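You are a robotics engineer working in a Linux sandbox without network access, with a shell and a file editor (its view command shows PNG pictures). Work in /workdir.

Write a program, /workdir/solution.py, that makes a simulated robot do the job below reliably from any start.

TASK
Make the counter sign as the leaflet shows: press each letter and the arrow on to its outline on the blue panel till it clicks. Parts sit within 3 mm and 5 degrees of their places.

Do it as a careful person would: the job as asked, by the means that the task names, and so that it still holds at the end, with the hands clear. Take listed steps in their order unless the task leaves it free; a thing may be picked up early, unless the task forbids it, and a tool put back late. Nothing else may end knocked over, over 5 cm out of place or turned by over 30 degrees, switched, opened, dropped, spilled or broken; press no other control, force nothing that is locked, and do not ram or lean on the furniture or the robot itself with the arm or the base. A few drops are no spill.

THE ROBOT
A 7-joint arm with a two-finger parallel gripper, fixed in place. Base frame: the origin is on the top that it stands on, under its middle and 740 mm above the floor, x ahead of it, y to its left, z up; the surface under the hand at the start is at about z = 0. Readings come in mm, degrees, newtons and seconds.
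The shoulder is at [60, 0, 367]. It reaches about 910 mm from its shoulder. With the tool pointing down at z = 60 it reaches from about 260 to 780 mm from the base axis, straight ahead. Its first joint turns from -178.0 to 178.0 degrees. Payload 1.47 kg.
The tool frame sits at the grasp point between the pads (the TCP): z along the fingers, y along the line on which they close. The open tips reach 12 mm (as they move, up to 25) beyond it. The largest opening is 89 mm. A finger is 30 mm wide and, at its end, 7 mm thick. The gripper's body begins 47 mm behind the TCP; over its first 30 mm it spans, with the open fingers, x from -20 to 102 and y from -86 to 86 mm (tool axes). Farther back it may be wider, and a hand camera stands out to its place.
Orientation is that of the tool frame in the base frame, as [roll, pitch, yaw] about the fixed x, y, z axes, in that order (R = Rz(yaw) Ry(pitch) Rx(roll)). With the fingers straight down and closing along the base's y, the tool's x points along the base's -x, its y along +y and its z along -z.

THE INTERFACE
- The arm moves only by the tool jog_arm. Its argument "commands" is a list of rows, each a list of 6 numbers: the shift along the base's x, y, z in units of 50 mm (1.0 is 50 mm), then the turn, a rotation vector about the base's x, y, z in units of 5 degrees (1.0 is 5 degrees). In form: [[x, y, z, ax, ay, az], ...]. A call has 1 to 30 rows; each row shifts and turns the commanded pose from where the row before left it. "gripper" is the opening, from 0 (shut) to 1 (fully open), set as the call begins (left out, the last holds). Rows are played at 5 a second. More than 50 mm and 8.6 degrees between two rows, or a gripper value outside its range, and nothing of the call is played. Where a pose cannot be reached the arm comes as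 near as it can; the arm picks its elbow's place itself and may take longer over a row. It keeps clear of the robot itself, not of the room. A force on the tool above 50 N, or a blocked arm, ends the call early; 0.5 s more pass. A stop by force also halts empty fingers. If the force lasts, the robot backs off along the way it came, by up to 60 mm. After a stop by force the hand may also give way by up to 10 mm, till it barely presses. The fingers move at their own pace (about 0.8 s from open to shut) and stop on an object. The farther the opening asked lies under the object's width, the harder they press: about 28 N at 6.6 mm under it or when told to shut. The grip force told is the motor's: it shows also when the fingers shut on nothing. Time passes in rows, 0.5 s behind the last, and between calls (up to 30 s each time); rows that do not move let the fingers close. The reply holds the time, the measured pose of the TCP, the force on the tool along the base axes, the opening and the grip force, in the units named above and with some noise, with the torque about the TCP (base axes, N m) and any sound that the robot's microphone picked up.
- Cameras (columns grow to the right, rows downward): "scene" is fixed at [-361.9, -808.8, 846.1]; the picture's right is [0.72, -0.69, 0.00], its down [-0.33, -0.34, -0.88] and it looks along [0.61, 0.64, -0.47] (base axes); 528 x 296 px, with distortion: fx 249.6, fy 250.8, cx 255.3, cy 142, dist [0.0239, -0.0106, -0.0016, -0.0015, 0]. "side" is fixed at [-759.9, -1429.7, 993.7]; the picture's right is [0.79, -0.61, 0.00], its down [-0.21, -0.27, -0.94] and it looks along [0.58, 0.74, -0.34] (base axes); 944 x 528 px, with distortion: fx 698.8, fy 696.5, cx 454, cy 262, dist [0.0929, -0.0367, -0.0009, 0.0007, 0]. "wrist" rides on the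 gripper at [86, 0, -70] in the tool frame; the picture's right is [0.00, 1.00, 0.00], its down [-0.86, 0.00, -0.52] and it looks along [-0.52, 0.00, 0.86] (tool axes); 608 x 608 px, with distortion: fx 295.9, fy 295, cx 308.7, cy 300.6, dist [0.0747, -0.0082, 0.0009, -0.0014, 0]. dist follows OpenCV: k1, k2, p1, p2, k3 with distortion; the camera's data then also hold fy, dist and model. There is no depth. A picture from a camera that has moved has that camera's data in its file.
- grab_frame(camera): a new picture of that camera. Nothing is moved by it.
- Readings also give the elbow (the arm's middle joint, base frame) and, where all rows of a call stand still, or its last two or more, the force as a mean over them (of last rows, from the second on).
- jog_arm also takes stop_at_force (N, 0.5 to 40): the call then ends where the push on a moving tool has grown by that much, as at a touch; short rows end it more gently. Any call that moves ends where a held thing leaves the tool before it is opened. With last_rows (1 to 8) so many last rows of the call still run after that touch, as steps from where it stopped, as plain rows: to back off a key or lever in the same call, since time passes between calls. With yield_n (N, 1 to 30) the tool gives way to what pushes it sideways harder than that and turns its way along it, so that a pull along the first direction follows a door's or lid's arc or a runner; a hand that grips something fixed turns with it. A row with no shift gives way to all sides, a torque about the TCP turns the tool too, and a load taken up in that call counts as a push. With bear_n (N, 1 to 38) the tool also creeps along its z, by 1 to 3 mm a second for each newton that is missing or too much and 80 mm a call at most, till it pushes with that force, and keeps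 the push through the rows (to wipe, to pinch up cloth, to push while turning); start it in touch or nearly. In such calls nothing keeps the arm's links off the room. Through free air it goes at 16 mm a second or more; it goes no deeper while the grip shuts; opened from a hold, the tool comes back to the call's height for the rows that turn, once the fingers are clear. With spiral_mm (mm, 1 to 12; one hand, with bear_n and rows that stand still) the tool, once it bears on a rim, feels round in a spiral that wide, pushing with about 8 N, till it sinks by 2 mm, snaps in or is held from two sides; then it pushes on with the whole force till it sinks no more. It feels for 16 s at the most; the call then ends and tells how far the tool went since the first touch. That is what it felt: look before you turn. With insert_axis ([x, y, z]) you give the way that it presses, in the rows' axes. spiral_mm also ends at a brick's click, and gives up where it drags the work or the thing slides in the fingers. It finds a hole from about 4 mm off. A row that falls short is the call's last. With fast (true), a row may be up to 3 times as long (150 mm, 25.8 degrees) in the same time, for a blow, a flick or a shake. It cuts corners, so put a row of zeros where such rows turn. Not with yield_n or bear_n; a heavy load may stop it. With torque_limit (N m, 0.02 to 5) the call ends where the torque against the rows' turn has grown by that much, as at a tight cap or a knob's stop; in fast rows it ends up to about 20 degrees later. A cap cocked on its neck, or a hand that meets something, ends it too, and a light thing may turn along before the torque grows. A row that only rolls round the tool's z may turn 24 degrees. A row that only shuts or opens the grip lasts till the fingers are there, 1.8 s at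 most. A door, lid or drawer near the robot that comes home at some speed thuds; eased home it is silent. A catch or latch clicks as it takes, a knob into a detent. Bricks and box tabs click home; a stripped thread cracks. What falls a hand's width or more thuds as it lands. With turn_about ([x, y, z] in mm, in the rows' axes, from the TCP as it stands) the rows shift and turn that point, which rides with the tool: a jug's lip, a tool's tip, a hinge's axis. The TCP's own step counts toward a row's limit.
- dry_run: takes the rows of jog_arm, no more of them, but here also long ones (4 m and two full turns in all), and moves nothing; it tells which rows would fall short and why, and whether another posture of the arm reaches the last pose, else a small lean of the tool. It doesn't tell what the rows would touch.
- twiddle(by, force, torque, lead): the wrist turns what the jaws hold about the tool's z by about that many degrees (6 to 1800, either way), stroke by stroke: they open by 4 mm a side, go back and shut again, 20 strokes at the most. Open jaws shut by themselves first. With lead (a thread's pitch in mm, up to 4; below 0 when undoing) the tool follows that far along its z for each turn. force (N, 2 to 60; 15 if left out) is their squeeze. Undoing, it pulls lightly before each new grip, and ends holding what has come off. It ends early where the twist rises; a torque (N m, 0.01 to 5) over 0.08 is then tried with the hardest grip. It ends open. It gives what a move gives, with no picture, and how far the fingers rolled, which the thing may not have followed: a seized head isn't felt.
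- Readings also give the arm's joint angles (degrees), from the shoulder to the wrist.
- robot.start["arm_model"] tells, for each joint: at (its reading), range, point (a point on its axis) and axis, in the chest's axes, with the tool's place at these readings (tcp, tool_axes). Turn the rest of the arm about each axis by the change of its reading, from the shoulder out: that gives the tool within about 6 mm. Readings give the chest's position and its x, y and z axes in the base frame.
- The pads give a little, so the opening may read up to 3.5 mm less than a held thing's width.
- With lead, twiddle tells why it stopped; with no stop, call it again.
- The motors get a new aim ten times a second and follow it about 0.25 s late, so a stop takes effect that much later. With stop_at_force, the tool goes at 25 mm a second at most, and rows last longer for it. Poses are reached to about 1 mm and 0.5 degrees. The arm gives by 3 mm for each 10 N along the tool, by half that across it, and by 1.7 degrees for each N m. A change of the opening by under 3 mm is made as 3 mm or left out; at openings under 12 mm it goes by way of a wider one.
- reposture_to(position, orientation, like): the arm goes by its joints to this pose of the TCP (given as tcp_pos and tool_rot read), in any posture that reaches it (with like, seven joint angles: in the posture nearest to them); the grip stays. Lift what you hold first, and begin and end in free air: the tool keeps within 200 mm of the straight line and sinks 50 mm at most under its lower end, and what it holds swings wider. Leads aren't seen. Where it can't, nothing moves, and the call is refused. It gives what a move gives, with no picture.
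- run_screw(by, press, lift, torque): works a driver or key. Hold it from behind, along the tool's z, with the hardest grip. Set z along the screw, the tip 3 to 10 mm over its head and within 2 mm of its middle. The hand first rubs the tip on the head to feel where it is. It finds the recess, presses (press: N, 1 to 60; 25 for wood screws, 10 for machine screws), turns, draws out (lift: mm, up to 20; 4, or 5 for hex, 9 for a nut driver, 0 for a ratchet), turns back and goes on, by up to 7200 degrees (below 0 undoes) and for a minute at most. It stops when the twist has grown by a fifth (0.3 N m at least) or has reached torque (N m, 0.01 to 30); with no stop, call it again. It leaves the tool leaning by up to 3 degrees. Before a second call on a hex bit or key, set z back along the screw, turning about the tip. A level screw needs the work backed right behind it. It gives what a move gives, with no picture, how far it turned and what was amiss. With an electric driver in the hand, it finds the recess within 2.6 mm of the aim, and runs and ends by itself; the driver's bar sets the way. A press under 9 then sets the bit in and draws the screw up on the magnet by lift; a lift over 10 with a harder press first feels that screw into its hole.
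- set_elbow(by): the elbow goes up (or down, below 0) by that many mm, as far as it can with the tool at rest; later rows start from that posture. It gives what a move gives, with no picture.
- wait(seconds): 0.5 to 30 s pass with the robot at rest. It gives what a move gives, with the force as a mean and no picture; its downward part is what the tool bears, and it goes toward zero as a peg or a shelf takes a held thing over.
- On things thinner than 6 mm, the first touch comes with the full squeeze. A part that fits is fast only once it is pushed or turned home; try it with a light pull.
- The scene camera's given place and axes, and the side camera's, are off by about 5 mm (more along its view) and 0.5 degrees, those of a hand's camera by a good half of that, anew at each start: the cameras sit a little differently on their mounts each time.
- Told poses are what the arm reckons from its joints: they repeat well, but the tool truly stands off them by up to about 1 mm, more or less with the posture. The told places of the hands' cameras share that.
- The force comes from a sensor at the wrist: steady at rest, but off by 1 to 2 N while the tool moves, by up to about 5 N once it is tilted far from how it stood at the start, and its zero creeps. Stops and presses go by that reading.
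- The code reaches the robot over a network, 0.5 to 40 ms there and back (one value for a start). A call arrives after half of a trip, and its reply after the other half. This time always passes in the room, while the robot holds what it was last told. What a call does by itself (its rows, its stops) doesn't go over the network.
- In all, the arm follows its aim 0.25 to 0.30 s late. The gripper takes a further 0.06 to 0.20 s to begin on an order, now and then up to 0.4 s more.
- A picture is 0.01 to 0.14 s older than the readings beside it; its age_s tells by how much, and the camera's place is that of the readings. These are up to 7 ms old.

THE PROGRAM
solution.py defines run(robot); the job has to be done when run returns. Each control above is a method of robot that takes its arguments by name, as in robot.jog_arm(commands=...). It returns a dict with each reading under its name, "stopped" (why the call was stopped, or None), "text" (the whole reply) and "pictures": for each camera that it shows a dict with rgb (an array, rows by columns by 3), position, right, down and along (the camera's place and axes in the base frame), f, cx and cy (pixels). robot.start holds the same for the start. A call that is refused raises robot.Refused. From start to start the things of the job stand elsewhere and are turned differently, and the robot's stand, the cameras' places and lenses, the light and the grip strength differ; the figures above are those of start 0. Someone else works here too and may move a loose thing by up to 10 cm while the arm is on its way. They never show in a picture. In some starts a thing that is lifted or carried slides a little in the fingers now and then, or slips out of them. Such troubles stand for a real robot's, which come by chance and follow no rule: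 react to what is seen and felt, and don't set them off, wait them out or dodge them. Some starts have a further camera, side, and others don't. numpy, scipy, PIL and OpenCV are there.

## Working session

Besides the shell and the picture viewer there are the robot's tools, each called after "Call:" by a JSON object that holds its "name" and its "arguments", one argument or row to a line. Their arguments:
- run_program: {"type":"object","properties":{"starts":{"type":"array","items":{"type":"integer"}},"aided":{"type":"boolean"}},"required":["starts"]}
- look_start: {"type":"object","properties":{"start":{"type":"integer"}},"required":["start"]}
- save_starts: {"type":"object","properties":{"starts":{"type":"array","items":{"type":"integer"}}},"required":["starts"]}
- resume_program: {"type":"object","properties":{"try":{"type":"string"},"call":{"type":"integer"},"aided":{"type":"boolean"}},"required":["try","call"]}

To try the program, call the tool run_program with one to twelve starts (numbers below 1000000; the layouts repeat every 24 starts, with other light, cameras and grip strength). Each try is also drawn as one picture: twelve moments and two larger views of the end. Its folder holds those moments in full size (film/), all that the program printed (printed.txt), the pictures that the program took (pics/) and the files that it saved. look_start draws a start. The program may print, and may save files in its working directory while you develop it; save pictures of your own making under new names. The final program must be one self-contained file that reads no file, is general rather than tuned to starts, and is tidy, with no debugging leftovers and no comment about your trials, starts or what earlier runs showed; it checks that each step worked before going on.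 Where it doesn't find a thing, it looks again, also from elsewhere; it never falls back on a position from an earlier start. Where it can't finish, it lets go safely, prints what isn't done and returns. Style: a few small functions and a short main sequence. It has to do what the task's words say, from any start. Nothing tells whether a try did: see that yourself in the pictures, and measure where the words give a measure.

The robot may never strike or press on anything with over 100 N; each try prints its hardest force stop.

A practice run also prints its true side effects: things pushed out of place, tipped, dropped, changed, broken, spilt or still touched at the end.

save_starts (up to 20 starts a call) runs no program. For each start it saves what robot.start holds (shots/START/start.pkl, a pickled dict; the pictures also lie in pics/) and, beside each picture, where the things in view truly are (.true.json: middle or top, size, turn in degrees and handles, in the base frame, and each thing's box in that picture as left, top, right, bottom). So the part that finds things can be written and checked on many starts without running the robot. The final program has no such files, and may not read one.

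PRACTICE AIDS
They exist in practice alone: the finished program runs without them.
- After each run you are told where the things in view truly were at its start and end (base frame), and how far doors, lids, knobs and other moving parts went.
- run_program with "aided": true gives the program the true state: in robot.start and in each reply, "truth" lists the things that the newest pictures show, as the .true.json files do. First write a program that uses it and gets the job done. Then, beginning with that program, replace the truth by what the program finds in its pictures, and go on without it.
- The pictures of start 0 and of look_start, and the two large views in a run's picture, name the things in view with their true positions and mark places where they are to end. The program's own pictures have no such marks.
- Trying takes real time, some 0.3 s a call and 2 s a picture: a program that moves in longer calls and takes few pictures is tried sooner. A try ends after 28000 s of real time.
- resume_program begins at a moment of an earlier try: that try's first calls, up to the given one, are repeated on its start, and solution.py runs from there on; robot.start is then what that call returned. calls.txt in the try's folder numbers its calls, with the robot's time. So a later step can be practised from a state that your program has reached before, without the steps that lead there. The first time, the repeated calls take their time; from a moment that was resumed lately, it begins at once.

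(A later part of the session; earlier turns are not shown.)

Call:
{"name": "run_program", "arguments": {
  "starts": [24,25,26,27,28,29,30,31,32,33,34,35],
  "aided": true
}}

```text
start 24: the program ran to its end; ended at 13 s after 9 calls; force stops 0; side effects: none; picture: runs/006_start24/film.png
truly, at the start (base frame, mm): blue sign panel middle [286.0, -191.0, 9.0], turned -97.0 degrees; letter p middle [247.0, 83.0, 17.0], turned -153.0 degrees; letter a middle [388.0, 45.0, 15.0], turned -140.0 degrees; letter y middle [373.0, -446.0, 17.0], turned -99.0 degrees; sign arrow middle [288.0, -400.0, 17.0], turned -123.0 degrees; letter h middle [237.0, 169.0, 16.0], turned 71.0 degrees; letter e middle [327.0, 128.0, 17.0], turned -79.0 degrees; letter r middle [321.0, -532.0, 17.0], turned 118.0 degrees; letter e middle [203.0, -391.0, 17.0], turned 67.0 degrees; counter sign leaflet middle [576.0, -247.0, 133.0], turned -93.0 degrees; left letter board middle [287.0, 80.0, 5.0], turned -84.0 degrees
truly, at the end (base frame, mm): blue sign panel middle [286.0, -191.0, 9.0], turned -97.0 degrees; letter p middle [247.0, 83.0, 17.0], turned -153.0 degrees; letter a middle [388.0, 45.0, 15.0], turned -140.0 degrees; letter y middle [373.0, -446.0, 17.0], turned -99.0 degrees; sign arrow middle [288.0, -400.0, 17.0], turned -123.0 degrees; letter h middle [237.0, 169.0, 16.0], turned 71.0 degrees; letter e middle [327.0, 128.0, 17.0], turned -79.0 degrees; letter r middle [321.0, -532.0, 17.0], turned 118.0 degrees; letter e middle [203.0, -391.0, 17.0], turned 67.0 degrees; orange work shirt middle [73.0, 480.0, 11.0], its own corners (two of the hem, then the upper outer ends) [[230.0, 525.0, 9.0], [231.0, 433.0, 10.0], [128.0, 380.0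, 10.0], [128.0, 581.0, 10.0]], the middle of its top edge [256.0, 480.0, 2.0], 29% lying open
  [1] jog_ {'commands': 1} t=0.8 p=[396.4, -189.2, 380.3] r=[180.0, 0.1, 179.9] F=[0.0, 0.1, -0.1] w=88.9/0.1 q=[-49, -19, 17, 126, 6, 72, 146] 
[-70.   -16.41   0.   128.58   0.    55.83   0.  ]
  [2] repo {} t=4.4 p=[210.6, -413.8, 380.2] r=[180.0, -11.9, -69.9] F=[0.0, 0.2, -0.2] w=88.9/0.0 q=[-68, -16, -1, 128, 0, 56, 0] 
  [3] grab
  [4] jog_ {'commands': 8} t=7.4 p=[457.9, -186.1, 380.2] r=[179.9, -12.3, -25.3] F=[0.2, 0.1, -0.1] w=88.9/0.1 q=[-46, -18, 19, 129, 7, 56, -5] 
  [5] grab
  [6] jog_ {'commands': 10} t=10.1 p=[458.7, 186.1, 380.3] r=[-179.7, -11.8, 25.2] F=[-0.2, -0.6, 0.0] w=88.9/0.1 q=[-22, -22, 41, 128, 19, 59, -15] 
  [7] grab
  [8] jog_ {'commands': 8} t=13.1 p=[212.1, 413.2, 380.1] r=[179.6, -11.9, 70.1] F=[0.2, 0.1, -0.1] w=88.9/0.0 q=[5, -31, 54, 127, 30, 63, -24] 
  [9] grab
real 16.994163751602173

start 25: the program ran to its end; ended at 14 s after 9 calls; force stops 0; side effects: none; picture: runs/006_start25/film.png
truly, at the start (base frame, mm): blue sign panel middle [451.0, -67.0, 9.0], turned 137.0 degrees; letter p middle [629.0, -223.0, 17.0], turned -140.0 degrees; letter a middle [556.0, -281.0, 17.0], turned 133.0 degrees; letter y middle [239.0, 11.0, 17.0], turned 69.0 degrees; sign arrow middle [222.0, 235.0, 17.0], turned -141.0 degrees; letter h middle [705.0, -247.0, 17.0], turned 130.0 degrees; letter e middle [670.0, -344.0, 17.0], turned -140.0 degrees; letter r middle [189.0, 70.0, 17.0], turned 131.0 degrees; letter e middle [270.0, 160.0, 17.0], turned 78.0 degrees; counter sign leaflet middle [314.0, -313.0, 133.0], turned 134.0 degrees; left letter board middle [618.0, -275.0, 5.0], turned 140.0 degrees
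truly, at the end (base frame, mm): blue sign panel middle [451.0, -67.0, 9.0], turned 137.0 degrees; letter p middle [629.0, -223.0, 17.0], turned -140.0 degrees; letter a middle [556.0, -281.0, 17.0], turned 133.0 degrees; letter y middle [239.0, 11.0, 17.0], turned 69.0 degrees; sign arrow middle [222.0, 235.0, 17.0], turned -141.0 degrees; letter h middle [705.0, -247.0, 17.0], turned 130.0 degrees; letter e middle [670.0, -344.0, 17.0], turned -140.0 degrees; letter r middle [189.0, 70.0, 17.0], turned 131.0 degrees; letter e middle [270.0, 160.0, 17.0], turned 78.0 degrees
  [1] jog_ {'commands': 3} t=1.2 p=[309.0, -248.4, 380.2] r=[-179.9, 0.1, 180.0] F=[-0.4, 0.6, -0.1] w=88.7/0.0 q=[-50, -25, 4, 132, 2, 72, 133] 
[-70.   -16.41   0.   128.58   0.    55.83   0.  ]
  [2] repo {} t=4.6 p=[210.4, -413.1, 380.4] r=[179.8, -11.9, -70.1] F=[-0.1, 0.0, 0.0] w=88.7/0.0 q=[-70, -16, 0, 128, 0, 56, 0] 
  [3] grab
  [4] jog_ {'commands': 8} t=7.7 p=[458.1, -187.0, 379.1] r=[-179.8, -12.2, -25.2] F=[-0.2, 0.0, -0.4] w=88.7/0.0 q=[-47, -18, 20, 129, 8, 56, -6] 
  [5] grab
  [6] jog_ {'commands': 10} t=11.2 p=[460.3, 185.8, 380.8] r=[-179.9, -11.9, 25.0] F=[0.3, 0.0, -0.3] w=88.7/0.0 q=[-21, -22, 41, 128, 18, 58, -14] 
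  [7] grab
  [8] jog_ {'commands': 8} t=14.2 p=[210.9, 415.1, 378.6] r=[-179.9, -11.8, 70.0] F=[0.1, 0.3, -0.4] w=88.7/0.1 q=[5, -31, 55, 127, 31, 63, -24] 
  [9] grab
real 15.200984716415405

start 26: the program ran to its end; ended at 12 s after 9 calls; force stops 0; side effects: none; picture: runs/006_start26/film.png
truly, at the start (base frame, mm): blue sign panel middle [504.0, -73.0, 9.0], turned 66.0 degrees; letter p middle [708.0, -209.0, 17.0], turned 92.0 degrees; letter a middle [629.0, -263.0, 17.0], turned 28.0 degrees; letter y middle [242.0, 19.0, 17.0], turned 123.0 degrees; sign arrow middle [256.0, 211.0, 17.0], turned 32.0 degrees; letter h middle [745.0, -328.0, 17.0], turned -92.0 degrees; letter e middle [670.0, -415.0, 17.0], turned -176.0 degrees; letter r middle [190.0, 92.0, 17.0], turned 133.0 degrees; letter e middle [306.0, 70.0, 17.0], turned -65.0 degrees; counter sign leaflet middle [284.0, -324.0, 133.0], turned 133.0 degrees; left letter board middle [661.0, -294.0, 5.0], turned 135.0 degrees
truly, at the end (base frame, mm): blue sign panel middle [504.0, -73.0, 9.0], turned 66.0 degrees; letter p middle [708.0, -209.0, 17.0], turned 92.0 degrees; letter a middle [629.0, -263.0, 17.0], turned 28.0 degrees; letter y middle [242.0, 19.0, 17.0], turned 123.0 degrees; sign arrow middle [256.0, 211.0, 17.0], turned 32.0 degrees; letter h middle [745.0, -328.0, 17.0], turned -92.0 degrees; letter e middle [670.0, -415.0, 17.0], turned -176.0 degrees; letter r middle [190.0, 92.0, 17.0], turned 133.0 degrees; letter e middle [306.0, 70.0, 17.0], turned -65.0 degrees
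  [1] jog_ {'commands': 3} t=1.2 p=[351.5, -323.7, 379.9] r=[-179.9, 0.0, -179.9] F=[0.3, 0.0, -0.6] w=88.8/0.1 q=[-49, -8, 1, 117, 0, 71, 132] 
[-70.   -16.41   0.   128.58   0.    55.83   0.  ]
  [2] repo {} t=4.5 p=[210.6, -413.6, 379.5] r=[180.0, -12.0, -69.8] F=[0.5, 0.2, -0.4] w=88.8/0.0 q=[-71, -16, 0, 128, 0, 56, 0] 
  [3] grab
  [4] jog_ {'commands': 8} t=7.0 p=[458.4, -185.3, 381.2] r=[-179.9, -12.0, -25.2] F=[-0.5, -0.4, 0.2] w=88.8/0.0 q=[-48, -18, 20, 128, 8, 56, -6] 
  [5] grab
  [6] jog_ {'commands': 10} t=9.9 p=[458.1, 185.7, 379.5] r=[179.8, -12.0, 25.1] F=[0.2, 0.1, -0.1] w=88.8/0.0 q=[-21, -22, 41, 128, 18, 58, -14] 
  [7] grab
  [8] jog_ {'commands': 8} t=12.2 p=[209.4, 413.6, 380.5] r=[-179.9, -11.9, 69.8] F=[0.4, 0.3, -0.6] w=88.8/0.0 q=[5, -31, 54, 127, 31, 63, -24] 
  [9] grab
real 14.58731484413147

start 27: the program ran to its end; ended at 13 s after 9 calls; force stops 0; side effects: none; picture: runs/006_start27/film.png
truly, at the start (base frame, mm): blue sign panel middle [583.0, -85.0, 9.0], turned 34.0 degrees; letter p middle [728.0, -225.0, 17.0], turned 137.0 degrees; letter a middle [658.0, -304.0, 17.0], turned -62.0 degrees; letter y middle [335.0, -14.0, 17.0], turned 74.0 degrees; sign arrow middle [360.0, 168.0, 17.0], turned 114.0 degrees; letter h middle [806.0, -347.0, 15.0], turned 152.0 degrees; letter e middle [735.0, -385.0, 17.0], turned 158.0 degrees; letter r middle [286.0, 69.0, 17.0], turned 92.0 degrees; letter e middle [432.0, 108.0, 17.0], turned -38.0 degrees; counter sign leaflet middle [351.0, -284.0, 133.0], turned 129.0 degrees
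truly, at the end (base frame, mm): blue sign panel middle [583.0, -85.0, 9.0], turned 34.0 degrees; letter p middle [728.0, -225.0, 17.0], turned 137.0 degrees; letter a middle [658.0, -304.0, 17.0], turned -62.0 degrees; letter y middle [335.0, -14.0, 17.0], turned 74.0 degrees; sign arrow middle [360.0, 168.0, 17.0], turned 114.0 degrees; letter h middle [806.0, -347.0, 15.0], turned 152.0 degrees; letter e middle [735.0, -385.0, 17.0], turned 158.0 degrees; letter r middle [286.0, 69.0, 17.0], turned 92.0 degrees; letter e middle [432.0, 108.0, 17.0], turned -38.0 degrees
  [1] jog_ {'commands': 2} t=1.0 p=[236.0, -271.2, 379.4] r=[-180.0, 0.0, 180.0] F=[0.3, 0.2, -0.3] w=88.7/0.1 q=[-64, -31, 5, 136, 3, 74, 120] 
[-70.   -16.41   0.   128.58   0.    55.83   0.  ]
  [2] repo {} t=4.1 p=[210.5, -413.8, 379.8] r=[-180.0, -12.0, -69.9] F=[0.4, 0.1, 0.2] w=88.7/0.1 q=[-70, -16, 0, 128, 0, 56, 0] 
  [3] grab
  [4] jog_ {'commands': 8} t=7.1 p=[458.5, -186.1, 380.2] r=[179.7, -12.0, -25.0] F=[0.3, 0.5, -0.2] w=88.7/0.2 q=[-47, -18, 20, 128, 8, 56, -6] 
  [5] grab
  [6] jog_ {'commands': 10} t=9.9 p=[458.1, 186.4, 380.2] r=[-179.8, -12.0, 24.8] F=[0.6, 0.3, -0.4] w=88.7/0.0 q=[-21, -22, 40, 128, 18, 58, -14] 
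  [7] grab
  [8] jog_ {'commands': 8} t=12.9 p=[211.4, 413.4, 379.8] r=[-179.8, -12.2, 69.9] F=[0.2, 0.4, -0.4] w=88.7/0.0 q=[5, -31, 54, 127, 31, 63, -24] 
  [9] grab
real 15.67913818359375

start 28: the program ran to its end; ended at 14 s after 9 calls; force stops 0; side effects: none; picture: runs/006_start28/film.png
truly, at the start (base frame, mm): blue sign panel middle [482.0, -151.0, 9.0], turned 47.0 degrees; letter p middle [661.0, -302.0, 17.0], turned 143.0 degrees; letter a middle [599.0, -364.0, 17.0], turned 128.0 degrees; letter y middle [293.0, -78.0, 17.0], turned 63.0 degrees; sign arrow middle [234.0, 115.0, 15.0], turned -127.0 degrees; letter h middle [733.0, -359.0, 17.0], turned -116.0 degrees; letter e middle [653.0, -460.0, 17.0], turned 154.0 degrees; letter r middle [211.0, -24.0, 17.0], turned -79.0 degrees; letter e middle [372.0, 18.0, 17.0], turned -101.0 degrees; right letter board middle [274.0, 1.0, 5.0], turned 144.0 degrees
truly, at the end (base frame, mm): blue sign panel middle [482.0, -151.0, 9.0], turned 47.0 degrees; letter p middle [661.0, -302.0, 17.0], turned 143.0 degrees; letter a middle [599.0, -364.0, 17.0], turned 128.0 degrees; letter y middle [293.0, -78.0, 17.0], turned 63.0 degrees; sign arrow middle [234.0, 115.0, 15.0], turned -127.0 degrees; letter h middle [733.0, -359.0, 17.0], turned -116.0 degrees; letter e middle [653.0, -460.0, 17.0], turned 154.0 degrees; letter r middle [211.0, -24.0, 17.0], turned -79.0 degrees; letter e middle [372.0, 18.0, 17.0], turned -101.0 degrees; counter sign leaflet middle [258.0, -326.0, 133.0], turned 136.0 degrees
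  [1] jog_ {'commands': 4} t=1.4 p=[532.4, 40.8, 380.4] r=[-180.0, 0.1, 179.9] F=[0.0, 0.1, -0.4] w=88.8/0.1 q=[-76, 37, 101, 107, -36, 83, -147] 
[ 70.   -16.41   0.   128.58   0.    55.83   0.  ]
  [2] repo {} t=5.3 p=[210.2, 412.9, 379.5] r=[-179.9, -11.9, 70.0] F=[-0.4, -0.1, -0.1] w=88.8/0.1 q=[72, -16, -2, 129, 0, 56, 0] 
  [3] grab
  [4] jog_ {'commands': 8} t=8.4 p=[458.7, 186.8, 381.0] r=[179.9, -12.0, 25.2] F=[-0.2, 0.2, 0.1] w=88.8/0.0 q=[48, -18, -21, 128, -8, 56, 6] 
  [5] grab
  [6] jog_ {'commands': 10} t=11.1 p=[458.6, -186.5, 379.4] r=[180.0, -12.1, -25.1] F=[-0.1, 0.3, 0.0] w=88.8/0.0 q=[22, -23, -42, 128, -19, 58, 15] 
  [7] grab
  [8] jog_ {'commands': 8} t=14.2 p=[211.6, -414.1, 380.3] r=[179.8, -11.8, -70.3] F=[-0.1, 0.1, 0.0] w=88.8/0.1 q=[-4, -31, -55, 126, -32, 64, 25] 
  [9] grab
real 15.660967588424683

start 29: the program ran to its end; ended at 12 s after 9 calls; force stops 0; side effects: none; picture: runs/006_start29/film.png
truly, at the start (base frame, mm): blue sign panel middle [364.0, -321.0, 9.0], turned 179.0 degrees; letter p middle [335.0, -508.0, 17.0], turned 65.0 degrees; letter a middle [226.0, -536.0, 17.0], turned 39.0 degrees; letter y middle [333.0, -104.0, 17.0], turned -66.0 degrees; sign arrow middle [396.0, 30.0, 17.0], turned -138.0 degrees; letter h middle [396.0, -611.0, 17.0], turned -100.0 degrees; letter e middle [232.0, -639.0, 17.0], turned -98.0 degrees; letter r middle [318.0, 17.0, 17.0], turned -34.0 degrees; letter e middle [410.0, -42.0, 14.0], turned -95.0 degrees; counter sign leaflet middle [47.0, -374.0, 133.0], turned 90.0 degrees; left letter board middle [310.0, -575.0, 5.0], turned 90.0 degrees
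truly, at the end (base frame, mm): blue sign panel middle [364.0, -321.0, 9.0], turned 179.0 degrees; letter p middle [335.0, -508.0, 17.0], turned 65.0 degrees; letter a middle [226.0, -536.0, 17.0], turned 39.0 degrees; letter y middle [333.0, -104.0, 17.0], turned -66.0 degrees; sign arrow middle [396.0, 30.0, 17.0], turned -138.0 degrees; letter h middle [396.0, -611.0, 17.0], turned -100.0 degrees; letter e middle [232.0, -639.0, 17.0], turned -98.0 degrees; letter r middle [318.0, 17.0, 17.0], turned -34.0 degrees; letter e middle [410.0, -42.0, 14.0], turned -95.0 degrees
  [1] jog_ {'commands': 2} t=1.0 p=[123.2, -424.3, 379.8] r=[-180.0, 0.0, -180.0] F=[0.1, 0.1, -0.4] w=88.7/0.1 q=[-83, -9, 2, 118, 0, 71, 98] 
[-70.   -16.41   0.   128.58   0.    55.83   0.  ]
  [2] repo {} t=3.7 p=[210.7, -413.6, 379.7] r=[180.0, -12.1, -69.8] F=[0.1, 0.0, 0.3] w=88.7/0.0 q=[-69, -16, -1, 129, 0, 56, 0] 
  [3] grab
  [4] jog_ {'commands': 8} t=6.7 p=[458.2, -186.2, 380.1] r=[-179.9, -11.7, -25.4] F=[-0.3, 0.2, -0.1] w=88.7/0.0 q=[-46, -17, 19, 128, 7, 57, -6] 
  [5] grab
  [6] jog_ {'commands': 10} t=10.1 p=[459.4, 185.3, 379.9] r=[179.8, -12.2, 25.3] F=[-0.3, 0.1, -0.1] w=88.7/0.0 q=[-22, -23, 41, 128, 19, 58, -15] 
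  [7] grab
  [8] jog_ {'commands': 8} t=12.3 p=[210.1, 414.4, 379.6] r=[179.8, -12.0, 69.9] F=[-0.3, 0.1, 0.0] w=88.7/0.1 q=[4, -32, 55, 127, 31, 63, -24] 
  [9] grab
real 13.546777725219727

start 30: the program ran to its end; ended at 13 s after 9 calls; force stops 0; side effects: none; picture: runs/006_start30/film.png
truly, at the start (base frame, mm): blue sign panel middle [372.0, 46.0, 9.0], turned -33.0 degrees; letter p middle [563.0, 148.0, 17.0], turned 126.0 degrees; letter a middle [634.0, 101.0, 17.0], turned 159.0 degrees; letter y middle [267.0, -235.0, 17.0], turned 147.0 degrees; sign arrow middle [102.0, -205.0, 14.0], turned -45.0 degrees; letter h middle [546.0, 269.0, 16.0], turned 155.0 degrees; letter e middle [640.0, 302.0, 17.0], turned 152.0 degrees; letter r middle [144.0, -255.0, 14.0], turned -146.0 degrees; letter e middle [312.0, -174.0, 17.0], turned -148.0 degrees; counter sign leaflet middle [577.0, -193.0, 133.0], turned -140.0 degrees; right letter board middle [234.0, -207.0, 5.0], turned -142.0 degrees; left letter board middle [612.0, 202.0, 5.0], turned -135.0 degrees
truly, at the end (base frame, mm): blue sign panel middle [372.0, 46.0, 9.0], turned -33.0 degrees; letter p middle [563.0, 148.0, 17.0], turned 126.0 degrees; letter a middle [634.0, 101.0, 17.0], turned 159.0 degrees; letter y middle [267.0, -235.0, 17.0], turned 147.0 degrees; sign arrow middle [102.0, -205.0, 14.0], turned -45.0 degrees; letter h middle [546.0, 269.0, 16.0], turned 155.0 degrees; letter e middle [640.0, 302.0, 17.0], turned 152.0 degrees; letter r middle [144.0, -255.0, 14.0], turned -146.0 degrees; letter e middle [312.0, -174.0, 17.0], turned -148.0 degrees
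  [1] jog_ {'commands': 3} t=1.2 p=[459.1, -58.7, 380.2] r=[-179.9, 0.1, -179.9] F=[-0.4, 0.2, -0.3] w=88.7/0.1 q=[-96, -50, 62, 120, 43, 90, 134] 
[-70.   -16.41   0.   128.58   0.    55.83   0.  ]
  [2] repo {} t=4.6 p=[209.9, -413.7, 380.2] r=[179.9, -12.0, -70.0] F=[0.2, 0.0, 0.4] w=88.7/0.1 q=[-72, -16, 2, 128, 0, 56, 0] 
  [3] grab
  [4] jog_ {'commands': 8} t=7.6 p=[459.1, -185.7, 380.5] r=[-179.9, -11.9, -25.0] F=[-0.4, -0.2, 0.1] w=88.7/0.0 q=[-46, -17, 19, 128, 8, 56, -6] 
  [5] grab
  [6] jog_ {'commands': 10} t=10.3 p=[458.2, 186.5, 379.3] r=[-180.0, -12.1, 25.1] F=[-0.1, -0.1, -0.4] w=88.7/0.1 q=[-22, -23, 42, 128, 19, 58, -15] 
  [7] grab
  [8] jog_ {'commands': 8} t=13.4 p=[212.6, 412.9, 379.8] r=[-179.8, -11.8, 69.7] F=[-0.4, 0.0, -0.1] w=88.7/0.1 q=[5, -30, 54, 127, 30, 63, -24] 
  [9] grab
real 15.353785037994385

start 31: the program ran to its end; ended at 14 s after 9 calls; force stops 0; side effects: none; picture: runs/006_start31/film.png
truly, at the start (base frame, mm): blue sign panel middle [367.0, -406.0, 9.0], turned -174.0 degrees; letter p middle [379.0, -592.0, 17.0], turned -175.0 degrees; letter a middle [259.0, -621.0, 17.0], turned 86.0 degrees; letter y middle [292.0, -199.0, 17.0], turned -78.0 degrees; sign arrow middle [357.0, -80.0, 17.0], turned -159.0 degrees; letter h middle [340.0, -713.0, 17.0], turned -138.0 degrees; letter e middle [246.0, -712.0, 17.0], turned 110.0 degrees; letter r middle [274.0, -61.0, 17.0], turned 14.0 degrees; letter e middle [369.0, -157.0, 17.0], turned 50.0 degrees; right letter board middle [301.0, -134.0, 5.0], turned 94.0 degrees
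truly, at the end (base frame, mm): blue sign panel middle [367.0, -406.0, 9.0], turned -174.0 degrees; letter p middle [379.0, -592.0, 17.0], turned -175.0 degrees; letter a middle [259.0, -621.0, 17.0], turned 86.0 degrees; letter y middle [292.0, -199.0, 17.0], turned -78.0 degrees; sign arrow middle [357.0, -80.0, 17.0], turned -159.0 degrees; letter h middle [340.0, -713.0, 17.0], turned -138.0 degrees; letter e middle [246.0, -712.0, 17.0], turned 110.0 degrees; letter r middle [274.0, -61.0, 17.0], turned 14.0 degrees; letter e middle [369.0, -157.0, 17.0], turned 50.0 degrees
  [1] jog_ {'commands': 2} t=1.0 p=[445.4, -127.7, 380.0] r=[-179.9, 0.1, -179.9] F=[0.2, 0.2, 0.0] w=88.8/0.1 q=[-106, -50, 63, 119, 43, 89, 125] 
[-70.   -16.41   0.   128.58   0.    55.83   0.  ]
  [2] repo {} t=4.2 p=[210.1, -413.7, 379.6] r=[180.0, -12.0, -69.9] F=[-0.4, 0.2, -0.3] w=88.8/0.0 q=[-71, -16, 1, 128, 0, 56, 0] 
  [3] grab
  [4] jog_ {'commands': 8} t=7.2 p=[458.4, -187.1, 380.7] r=[-180.0, -11.8, -25.0] F=[-0.2, 0.4, 0.0] w=88.8/0.1 q=[-48, -17, 21, 128, 8, 57, -6] 
  [5] grab
  [6] jog_ {'commands': 10} t=10.6 p=[459.5, 186.3, 379.8] r=[179.9, -12.1, 24.7] F=[-0.1, 0.0, 0.3] w=88.8/0.0 q=[-22, -22, 41, 128, 18, 58, -14] 
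  [7] grab
  [8] jog_ {'commands': 8} t=13.6 p=[211.4, 414.4, 379.5] r=[-179.8, -12.3, 70.1] F=[-0.1, 0.1, 0.1] w=88.8/0.1 q=[5, -31, 55, 127, 31, 63, -25] 
  [9] grab
real 14.2912437915802

start 32: the program ran to its end; ended at 13 s after 9 calls; force stops 0; side effects: none; picture: runs/006_start32/film.png
truly, at the start (base frame, mm): blue sign panel middle [520.0, -48.0, 9.0], turned 150.0 degrees; letter p middle [725.0, -176.0, 17.0], turned 166.0 degrees; letter a middle [640.0, -273.0, 17.0], turned 134.0 degrees; letter y middle [285.0, 27.0, 18.0], turned -170.0 degrees; sign arrow middle [359.0, 205.0, 17.0], turned 37.0 degrees; letter h middle [808.0, -284.0, 16.0], turned -151.0 degrees; letter e middle [715.0, -299.0, 17.0], turned 80.0 degrees; letter r middle [245.0, 132.0, 17.0], turned 130.0 degrees; letter e middle [370.0, 131.0, 17.0], turned 127.0 degrees; counter sign leaflet middle [307.0, -244.0, 133.0], turned 134.0 degrees; right letter board middle [308.0, 131.0, 5.0], turned 135.0 degrees; left letter board middle [702.0, -267.0, 5.0], turned 141.0 degrees
truly, at the end (base frame, mm): blue sign panel middle [520.0, -48.0, 9.0], turned 150.0 degrees; letter p middle [725.0, -176.0, 17.0], turned 166.0 degrees; letter a middle [640.0, -273.0, 17.0], turned 134.0 degrees; letter y middle [285.0, 27.0, 18.0], turned -170.0 degrees; sign arrow middle [359.0, 205.0, 17.0], turned 37.0 degrees; letter h middle [808.0, -284.0, 16.0], turned -151.0 degrees; letter e middle [715.0, -299.0, 17.0], turned 80.0 degrees; letter r middle [245.0, 132.0, 17.0], turned 130.0 degrees; letter e middle [370.0, 131.0, 17.0], turned 127.0 degrees
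  [1] jog_ {'commands': 3} t=1.2 p=[462.6, -17.1, 380.2] r=[180.0, 0.2, 179.9] F=[0.0, 0.3, -0.1] w=88.9/0.0 q=[76, -39, -61, 121, -34, 82, -153] 
[-70.   -16.41   0.   128.58   0.    55.83   0.  ]
  [2] repo {} t=4.9 p=[210.5, -413.5, 379.9] r=[-179.7, -11.9, -70.1] F=[-0.1, 0.1, -0.3] w=88.9/0.0 q=[-71, -16, 1, 128, 0, 56, 0] 
  [3] grab
  [4] jog_ {'commands': 8} t=7.1 p=[458.8, -185.8, 380.2] r=[179.4, -12.0, -25.0] F=[0.1, -0.2, 0.1] w=88.9/0.0 q=[-48, -18, 21, 128, 7, 56, -6] 
  [5] grab
  [6] jog_ {'commands': 10} t=10.4 p=[458.4, 185.2, 380.1] r=[-179.6, -12.1, 24.9] F=[-0.1, -0.2, -0.1] w=88.9/0.0 q=[-21, -22, 40, 128, 19, 58, -15] 
  [7] grab
  [8] jog_ {'commands': 8} t=12.7 p=[210.0, 413.6, 379.8] r=[179.7, -11.9, 70.0] F=[0.1, -0.1, 0.0] w=88.9/0.1 q=[6, -31, 54, 127, 30, 63, -23] 
  [9] grab
real 15.443970918655396

start 33: the program ran to its end; ended at 14 s after 9 calls; force stops 0; side effects: none; picture: runs/006_start33/film.png
truly, at the start (base frame, mm): blue sign panel middle [559.0, -71.0, 9.0], turned 143.0 degrees; letter p middle [720.0, -197.0, 17.0], turned 34.0 degrees; letter a middle [670.0, -294.0, 17.0], turned 128.0 degrees; letter y middle [343.0, 33.0, 17.0], turned 141.0 degrees; sign arrow middle [322.0, 192.0, 17.0], turned 68.0 degrees; letter h middle [813.0, -252.0, 17.0], turned -175.0 degrees; letter e middle [716.0, -390.0, 17.0], turned 85.0 degrees; letter r middle [293.0, 121.0, 17.0], turned 49.0 degrees; letter e middle [428.0, 87.0, 17.0], turned 60.0 degrees; counter sign leaflet middle [307.0, -239.0, 133.0], turned 126.0 degrees; right letter board middle [343.0, 95.0, 5.0], turned 135.0 degrees
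truly, at the end (base frame, mm): blue sign panel middle [559.0, -71.0, 9.0], turned 143.0 degrees; letter p middle [720.0, -197.0, 17.0], turned 34.0 degrees; letter a middle [670.0, -294.0, 17.0], turned 128.0 degrees; letter y middle [343.0, 33.0, 17.0], turned 141.0 degrees; sign arrow middle [322.0, 192.0, 17.0], turned 68.0 degrees; letter h middle [813.0, -252.0, 17.0], turned -175.0 degrees; letter e middle [716.0, -390.0, 17.0], turned 85.0 degrees; letter r middle [293.0, 121.0, 17.0], turned 49.0 degrees; letter e middle [428.0, 87.0, 17.0], turned 60.0 degrees
  [1] jog_ {'commands': 2} t=1.1 p=[462.8, -13.7, 380.4] r=[-179.9, 0.0, -179.9] F=[-0.1, -0.2, 0.4] w=88.8/0.0 q=[85, 58, -118, 119, 49, 96, 136] 
[-70.   -16.41   0.   128.58   0.    55.83   0.  ]
  [2] repo {} t=5.3 p=[210.9, -413.0, 380.1] r=[179.8, -12.0, -69.7] F=[0.1, 0.3, 0.2] w=88.8/0.1 q=[-71, -16, 1, 128, 0, 56, 0] 
  [3] grab
  [4] jog_ {'commands': 8} t=7.8 p=[458.8, -185.4, 380.1] r=[-179.9, -12.0, -25.1] F=[-0.1, 0.3, 0.4] w=88.8/0.0 q=[-48, -18, 21, 128, 8, 56, -6] 
  [5] grab
  [6] jog_ {'commands': 10} t=11.2 p=[458.9, 184.0, 379.9] r=[-179.8, -11.8, 24.8] F=[-0.2, 0.0, 0.1] w=88.8/0.1 q=[-22, -22, 41, 128, 19, 59, -15] 
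  [7] grab
  [8] jog_ {'commands': 8} t=13.6 p=[209.4, 413.5, 379.8] r=[179.6, -12.1, 70.1] F=[0.0, -0.3, 0.2] w=88.8/0.1 q=[8, -30, 53, 127, 29, 62, -22] 
  [9] grab
real 16.902207851409912

start 34: the program ran to its end; ended at 13 s after 9 calls; force stops 0; side effects: none; picture: runs/006_start34/film.png
truly, at the start (base frame, mm): blue sign panel middle [271.0, 209.0, 9.0], turned -93.0 degrees; letter y middle [328.0, -4.0, 17.0], turned -110.0 degrees; sign arrow middle [249.0, -173.0, 15.0], turned -97.0 degrees; letter h middle [197.0, 498.0, 17.0], turned -169.0 degrees; letter e middle [370.0, 539.0, 17.0], turned -128.0 degrees; letter r middle [238.0, -106.0, 17.0], turned -79.0 degrees; letter e middle [246.0, -31.0, 17.0], turned -98.0 degrees; counter sign leaflet middle [558.0, 121.0, 133.0], turned -85.0 degrees; right letter board middle [290.0, -75.0, 5.0], turned -90.0 degrees
truly, at the end (base frame, mm): blue sign panel middle [271.0, 209.0, 9.0], turned -93.0 degrees; letter p middle [246.0, 431.0, 17.0], turned -82.0 degrees; letter a middle [238.0, 580.0, 13.0], turned 49.0 degrees; letter y middle [328.0, -4.0, 17.0], turned -110.0 degrees; sign arrow middle [249.0, -173.0, 15.0], turned -97.0 degrees; letter h middle [197.0, 498.0, 17.0], turned -169.0 degrees; letter e middle [370.0, 539.0, 17.0], turned -128.0 degrees; letter r middle [238.0, -106.0, 17.0], turned -79.0 degrees; letter e middle [246.0, -31.0, 17.0], turned -98.0 degrees; left letter board middle [290.0, 475.0, 5.0], turned -90.0 degrees
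  [1] jog_ {'commands': 2} t=1.0 p=[463.0, -10.3, 380.2] r=[-179.9, 0.1, 180.0] F=[-0.1, 0.0, -0.2] w=88.9/0.0 q=[86, 57, -118, 119, 48, 95, 137] 
[-70.   -16.41   0.   128.58   0.    55.83   0.  ]
  [2] repo {} t=5.2 p=[210.8, -414.0, 379.7] r=[-180.0, -11.7, -70.0] F=[0.1, 0.0, 0.1] w=88.9/0.1 q=[-71, -16, 1, 128, 0, 56, 0] 
  [3] grab
  [4] jog_ {'commands': 8} t=8.2 p=[457.5, -186.6, 380.3] r=[179.9, -12.3, -25.0] F=[0.0, 0.1, 0.2] w=88.9/0.2 q=[-48, -18, 20, 129, 8, 56, -6] 
  [5] grab
  [6] jog_ {'commands': 10} t=10.8 p=[459.0, 187.3, 379.9] r=[179.8, -11.7, 24.9] F=[0.0, -0.1, 0.1] w=88.9/0.0 q=[-22, -22, 42, 128, 18, 59, -14] 
  [7] grab
  [8] jog_ {'commands': 8} t=13.0 p=[209.8, 413.3, 380.3] r=[-179.8, -12.1, 70.0] F=[-0.4, 0.0, 0.2] w=88.9/0.1 q=[6, -31, 54, 127, 30, 63, -24] 
  [9] grab
real 14.448121070861816

start 35: the program ran to its end; ended at 12 s after 9 calls; force stops 0; side effects: none; picture: runs/006_start35/film.png
truly, at the start (base frame, mm): blue sign panel middle [506.0, -62.0, 9.0], turned 132.0 degrees; letter p middle [658.0, -203.0, 17.0], turned -127.0 degrees; letter a middle [604.0, -259.0, 17.0], turned -80.0 degrees; letter y middle [293.0, 53.0, 17.0], turned -161.0 degrees; sign arrow middle [319.0, 220.0, 17.0], turned -120.0 degrees; letter h middle [726.0, -152.0, 16.0], turned 4.0 degrees; letter e middle [681.0, -335.0, 17.0], turned 114.0 degrees; letter r middle [223.0, 92.0, 17.0], turned 135.0 degrees; letter e middle [387.0, 144.0, 17.0], turned 64.0 degrees; right letter board middle [301.0, 125.0, 5.0], turned 136.0 degrees; counter sign leaflet middle [276.0, -213.0, 133.0], turned 138.0 degrees
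truly, at the end (base frame, mm): blue sign panel middle [506.0, -62.0, 9.0], turned 132.0 degrees; letter p middle [658.0, -203.0, 17.0], turned -127.0 degrees; letter a middle [604.0, -259.0, 17.0], turned -80.0 degrees; letter y middle [293.0, 53.0, 17.0], turned -161.0 degrees; sign arrow middle [319.0, 220.0, 17.0], turned -120.0 degrees; letter h middle [726.0, -152.0, 16.0], turned 4.0 degrees; letter e middle [681.0, -335.0, 17.0], turned 114.0 degrees; letter r middle [223.0, 92.0, 17.0], turned 135.0 degrees; letter e middle [387.0, 144.0, 17.0], turned 64.0 degrees; counter sign leaflet middle [276.0, -213.0, 133.0], turned 138.0 degrees
  [1] jog_ {'commands': 3} t=1.2 p=[511.4, 112.6, 379.5] r=[180.0, 0.0, 180.0] F=[0.0, 0.2, -0.1] w=88.8/0.0 q=[6, -2, 8, 111, 0, 71, -166] 
[ 70.   -16.41   0.   128.58   0.    55.83   0.  ]
  [2] repo {} t=5.1 p=[210.7, 413.3, 379.8] r=[-180.0, -12.0, 69.9] F=[0.3, 0.0, 0.0] w=88.8/0.0 q=[72, -16, -2, 129, -1, 56, 1] 
  [3] grab
  [4] jog_ {'commands': 8} t=7.6 p=[459.0, 185.2, 379.6] r=[179.9, -12.1, 25.1] F=[0.0, 0.1, -0.1] w=88.8/0.1 q=[49, -18, -21, 128, -8, 56, 6] 
  [5] grab
  [6] jog_ {'commands': 10} t=10.2 p=[458.2, -185.2, 380.4] r=[-179.6, -11.8, -25.1] F=[0.6, -0.4, 0.2] w=88.8/0.0 q=[22, -23, -42, 128, -19, 59, 15] 
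  [7] grab
  [8] jog_ {'commands': 8} t=12.4 p=[209.8, -412.5, 378.9] r=[-180.0, -12.1, -70.0] F=[0.2, 0.2, 0.1] w=88.8/0.0 q=[-4, -32, -55, 127, -32, 63, 25] 
  [9] grab
real 14.281569480895996
```

```bash
cd /workdir && ls -la . parts dev runs && cat parts/a_geom.py parts/b_shapes.py
```

```text
.:
total 60
drwxr-xr-x  8 agent agent  4096 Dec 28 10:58 .
drwxr-xr-x 22 root  root   4096 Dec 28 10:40 ..
drwxr-xr-x  2 agent agent  4096 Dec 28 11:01 dev
drwxr-xr-x  2 agent agent  4096 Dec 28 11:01 parts
drwxr-xr-x  2 agent agent  4096 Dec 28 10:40 pics
drwxr-xr-x 17 agent agent  4096 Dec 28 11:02 runs
drwxr-xr-x 26 agent agent  4096 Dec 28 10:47 shots
-rw-r--r--  1 agent agent 25806 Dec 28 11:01 solution.py
drwxr-xr-x  3 agent agent  4096 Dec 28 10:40 start0

dev:
total 52
drwxr-xr-x 2 agent agent 4096 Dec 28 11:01 .
drwxr-xr-x 8 agent agent 4096 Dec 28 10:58 ..
-rw-r--r-- 1 agent agent 1767 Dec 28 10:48 base.py
-rw-r--r-- 1 agent agent  977 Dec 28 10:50 cam.py
-rw-r--r-- 1 agent agent 1331 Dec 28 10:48 e1.py
-rw-r--r-- 1 agent agent 1705 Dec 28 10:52 e2.py
-rw-r--r-- 1 agent agent  439 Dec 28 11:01 e3.py
-rw-r--r-- 1 agent agent 5167 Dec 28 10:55 fitpanel.py
-rw-r--r-- 1 agent agent 1349 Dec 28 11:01 hook.py
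-rw-r--r-- 1 agent agent 1353 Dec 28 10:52 kin.py
-rw-r--r-- 1 agent agent  929 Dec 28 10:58 lib.py
-rw-r--r-- 1 agent agent  338 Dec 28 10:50 mont.py

parts:
total 44
drwxr-xr-x 2 agent agent 4096 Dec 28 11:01 .
drwxr-xr-x 8 agent agent 4096 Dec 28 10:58 ..
-rw-r--r-- 1 agent agent 1865 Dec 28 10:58 a_geom.py
-rw-r--r-- 1 agent agent 4846 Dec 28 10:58 b_shapes.py
-rw-r--r-- 1 agent agent 8765 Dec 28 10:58 c_vision.py
-rw-r--r-- 1 agent agent 8542 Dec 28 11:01 e_arm.py

runs:
total 68
drwxr-xr-x 17 agent agent 4096 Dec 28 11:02 .
drwxr-xr-x  8 agent agent 4096 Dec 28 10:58 ..
drwxr-xr-x  3 agent agent 4096 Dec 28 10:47 003_start5
drwxr-xr-x  4 agent agent 4096 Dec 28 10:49 004_start0
drwxr-xr-x  4 agent agent 4096 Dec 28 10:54 005_start1
drwxr-xr-x  4 agent agent 4096 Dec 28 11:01 006_start24
drwxr-xr-x  4 agent agent 4096 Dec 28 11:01 006_start25
drwxr-xr-x  4 agent agent 4096 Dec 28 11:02 006_start26
drwxr-xr-x  4 agent agent 4096 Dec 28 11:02 006_start27
drwxr-xr-x  4 agent agent 4096 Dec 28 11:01 006_start28
drwxr-xr-x  4 agent agent 4096 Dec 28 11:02 006_start29
drwxr-xr-x  4 agent agent 4096 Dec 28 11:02 006_start30
drwxr-xr-x  4 agent agent 4096 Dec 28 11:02 006_start31
drwxr-xr-x  4 agent agent 4096 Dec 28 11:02 006_start32
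drwxr-xr-x  4 agent agent 4096 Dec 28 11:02 006_start33
drwxr-xr-x  4 agent agent 4096 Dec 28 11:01 006_start34
drwxr-xr-x  4 agent agent 4096 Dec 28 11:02 006_start35
"""Assemble the PAY HERE counter sign: find each part, set it on its studs and press it home."""
from dataclasses import dataclass
from functools import lru_cache
from itertools import product

import cv2
import numpy as np
from scipy import ndimage
from scipy.optimize import least_squares
from scipy.spatial.transform import Rotation

# ---------------------------------------------------------------- poses (4 x 4; mm and degrees)


def pose(rotation=np.eye(3), position=(0, 0, 0)):
    matrix = np.eye(4)
    matrix[:3, :3], matrix[:3, 3] = rotation, position
    return matrix


def shift(x=0.0, y=0.0, z=0.0):
    return pose(position=(x, y, z))


def spin(x=0.0, y=0.0, z=0.0):
    return pose(Rotation.from_rotvec([x, y, z], degrees=True).as_matrix())


def twist(six):
    return shift(*six[:3]) @ spin(*six[3:])


def untwist(matrix):
    return np.r_[matrix[:3, 3], Rotation.from_matrix(matrix[:3, :3]).as_rotvec(degrees=True)]


def inverse(matrix):
    return pose(matrix[:3, :3].T, -matrix[:3, :3].T @ matrix[:3, 3])


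def carry(matrix, points):
    return np.asarray(points) @ matrix[:3, :3].T + matrix[:3, 3]


def gap(first, second):
    """Distance and angle between two poses."""
    six = untwist(inverse(first) @ second)
    return np.linalg.norm(six[:3]), np.linalg.norm(six[3:])


def heading(matrix):
    return np.degrees(np.arctan2(matrix[1, 0] - matrix[0, 1], matrix[0, 0] + matrix[1, 1]))


def tilt(matrix):
    return np.degrees(np.arccos(np.clip(matrix[2, 2], -1, 1)))


def levelled(matrix, z):
    return shift(*matrix[:2, 3], z) @ spin(z=heading(matrix))


def wrap(degrees):
    return (degrees + 180) % 360 - 180


def unit(vectors):
    return vectors / (np.linalg.norm(vectors, axis=-1, keepdims=True) + 1e-12)


def grid(*axes):
    return np.stack(np.meshgrid(*axes, indexing="ij"), -1).reshape(-1, len(axes)).astype(float)


# ---------------------------------------------------------------- the kit


def arc(x, y, radius, first, last, count):
    angles = np.radians(np.linspace(first, last, count))
    return list(zip(x + radius * np.cos(angles), y + radius * np.sin(angles)))


# Rims run counter-clockwise and holes clockwise, about the middle of each part.
SHAPES = {
    "P": [[(-21, -26), (-9, -26), (-9, -8), *arc(4, 9, 17, -90, 90, 11), (-21, 26)],
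          [(-9, 3.5), (-9, 14.5), *arc(4, 9, 5.5, 90, -90, 6)]],
    "A": [[(-24, -26), (-11, -26), (-7.8, -16), (7.8, -16), (11, -26), (24, -26), (7, 26), (-7, 26)],
          [(-4.7, -6), (0, 9.5), (4.7, -6)]],
    "Y": [[(-6.2, -26), (6.2, -26), (6.2, -4), (23, 26), (8.5, 26), (0, 9), (-8.5, 26), (-23, 26), (-6.2, -4)]],
    "arrow": [[(-23.5, -8), (-0.5, -8), (-0.5, -23), (23.5, 0), (-0.5, 23), (-0.5, 8), (-23.5, 8)]],
    "H": [[(-21, -26), (-9, -26), (-9, -5.5), (9, -5.5), (9, -26), (21, -26), (21, 26), (9, 26), (9, 5.5),
           (-9, 5.5), (-9, 26), (-21, 26)]],
    "E": [[(-19, -26), (19, -26), (19, -14), (-7, -14), (-7, -5.5), (15, -5.5), (15, 5.5), (-7, 5.5), (-7, 14),
           (19, 14), (19, 26), (-19, 26)]],
    "R": [[(-22, -26), (-10, -26), (-10, -8), (-2, -8), (8, -26), (22, -26), *arc(3, 9, 17, -61, 90, 10), (-22, 26)],
          [(-10, 3.5), (-10, 14.5), *arc(3, 9, 5.5, 90, -90, 6)]],
}
# The leaflet's steps in their order: part, and its place on the panel.
STEPS = [("P", -96, 40), ("A", -32, 40), ("Y", 32, 40), ("arrow", 96, 40),
         ("H", -96, -40), ("E", -32, -40), ("R", 32, -40), ("E", 96, -40)]
HALF = 8.0                  # half of a part's thickness
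PANEL_TOP, STUD, BOARD_TOP = 12.0, 6.0, 9.0
PANEL_HALF = np.array([145.0, 95.0])
BORDER = [(-139.5, -89.5), (139.5, -89.5), (139.5, 89.5), (-139.5, 89.5)]
OUTLINE_INSET = 0.85


def along_loops(loops, spacing, margin):
    """Points along polygon sides, clear of the corners, and their outward normals."""
    points, normals = [], []
    for loop in map(np.array, loops):
        for first, second in zip(loop, np.roll(loop, -1, 0)):
            length = np.linalg.norm(second - first)
            count = max(1, int((length - 2 * margin) / spacing + 1))
            for part in (np.linspace(margin, length - margin, count) / length if count > 1 else [0.5]):
                points.append([*(first + part * (second - first)), 0])
                normals.append([(second - first)[1] / length, (first - second)[0] / length, 0])
    return np.array(points), np.array(normals)


@lru_cache(None)
def depth_map(name):
    """Signed distance into a part's face, at 4 cells a millimetre."""
    face = np.zeros((641, 641), np.uint8)
    cv2.fillPoly(face, [np.int32(np.array(loop) * 64 + 5120) for loop in SHAPES[name]], 1, shift=4)
    return (ndimage.distance_transform_edt(face) - ndimage.distance_transform_edt(1 - face)) / 4


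def depth_in(name, points):
    cells = np.clip(np.rint(points[..., :2] * 4).astype(int) + 320, 0, 640)
    return depth_map(name)[cells[..., 1], cells[..., 0]]


@lru_cache(None)
def prism_edges(name):
    """Points on a part's top, bottom and upright edges: place, direction and the normals of both sides."""
    points, normals = along_loops(SHAPES[name], 1.5, 1.2)
    tangents = np.cross([0, 0, 1], normals)
    rows = [np.c_[points + (0, 0, z), tangents, normals, normals] for z in (HALF, -HALF)]
    for loop in SHAPES[name]:
        sides = along_loops([loop], 1e3, 0)[1]
        for corner, before, after in zip(loop, np.roll(sides, 1, 0), sides):
            rows.append([[*corner, z, 0, 0, 1, *before, *after] for z in np.linspace(-6, 6, 7)])
    return np.split(np.vstack(rows), 4, axis=1)


def seen_edges(name, eye):
    """The edges of a part that an eye sees: place, direction, outward normal, and which lie against the background."""
    points, tangents, before, after = prism_edges(name)
    rays, normals = eye - points, unit(before + after)
    contour = (np.sum(rays * before, 1) > 0) != (np.sum(rays * after, 1) > 0)
    heights = np.linspace(-HALF, HALF, 17) - points[:, 2:]
    path = (points + 0.9 * normals)[:, None] + heights[..., None] * (rays / rays[:, 2:])[:, None]
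    inside = depth_in(name, path) > 0
    keep = ~(inside & (heights > 0)).any(1) & (contour | (tangents[:, 2] == 0))
    return points[keep], tangents[keep], normals[keep], ~inside.any(1)[keep]


@lru_cache(None)
def printed_lines(step):
    """Points and normals of the outline printed for a step, or of the panel's border for None."""
    if step is None:
        return along_loops([BORDER], 2.5, 8)
    name, x, y = STEPS[step]
    points, normals = along_loops(SHAPES[name], 2.5, 2.5)
    return points - OUTLINE_INSET * normals + (x, y, 0), normals


def seat(step):
    """Where a step's part sits, in the frame of the panel's face."""
    return shift(*STEPS[step][1:], HALF)
```

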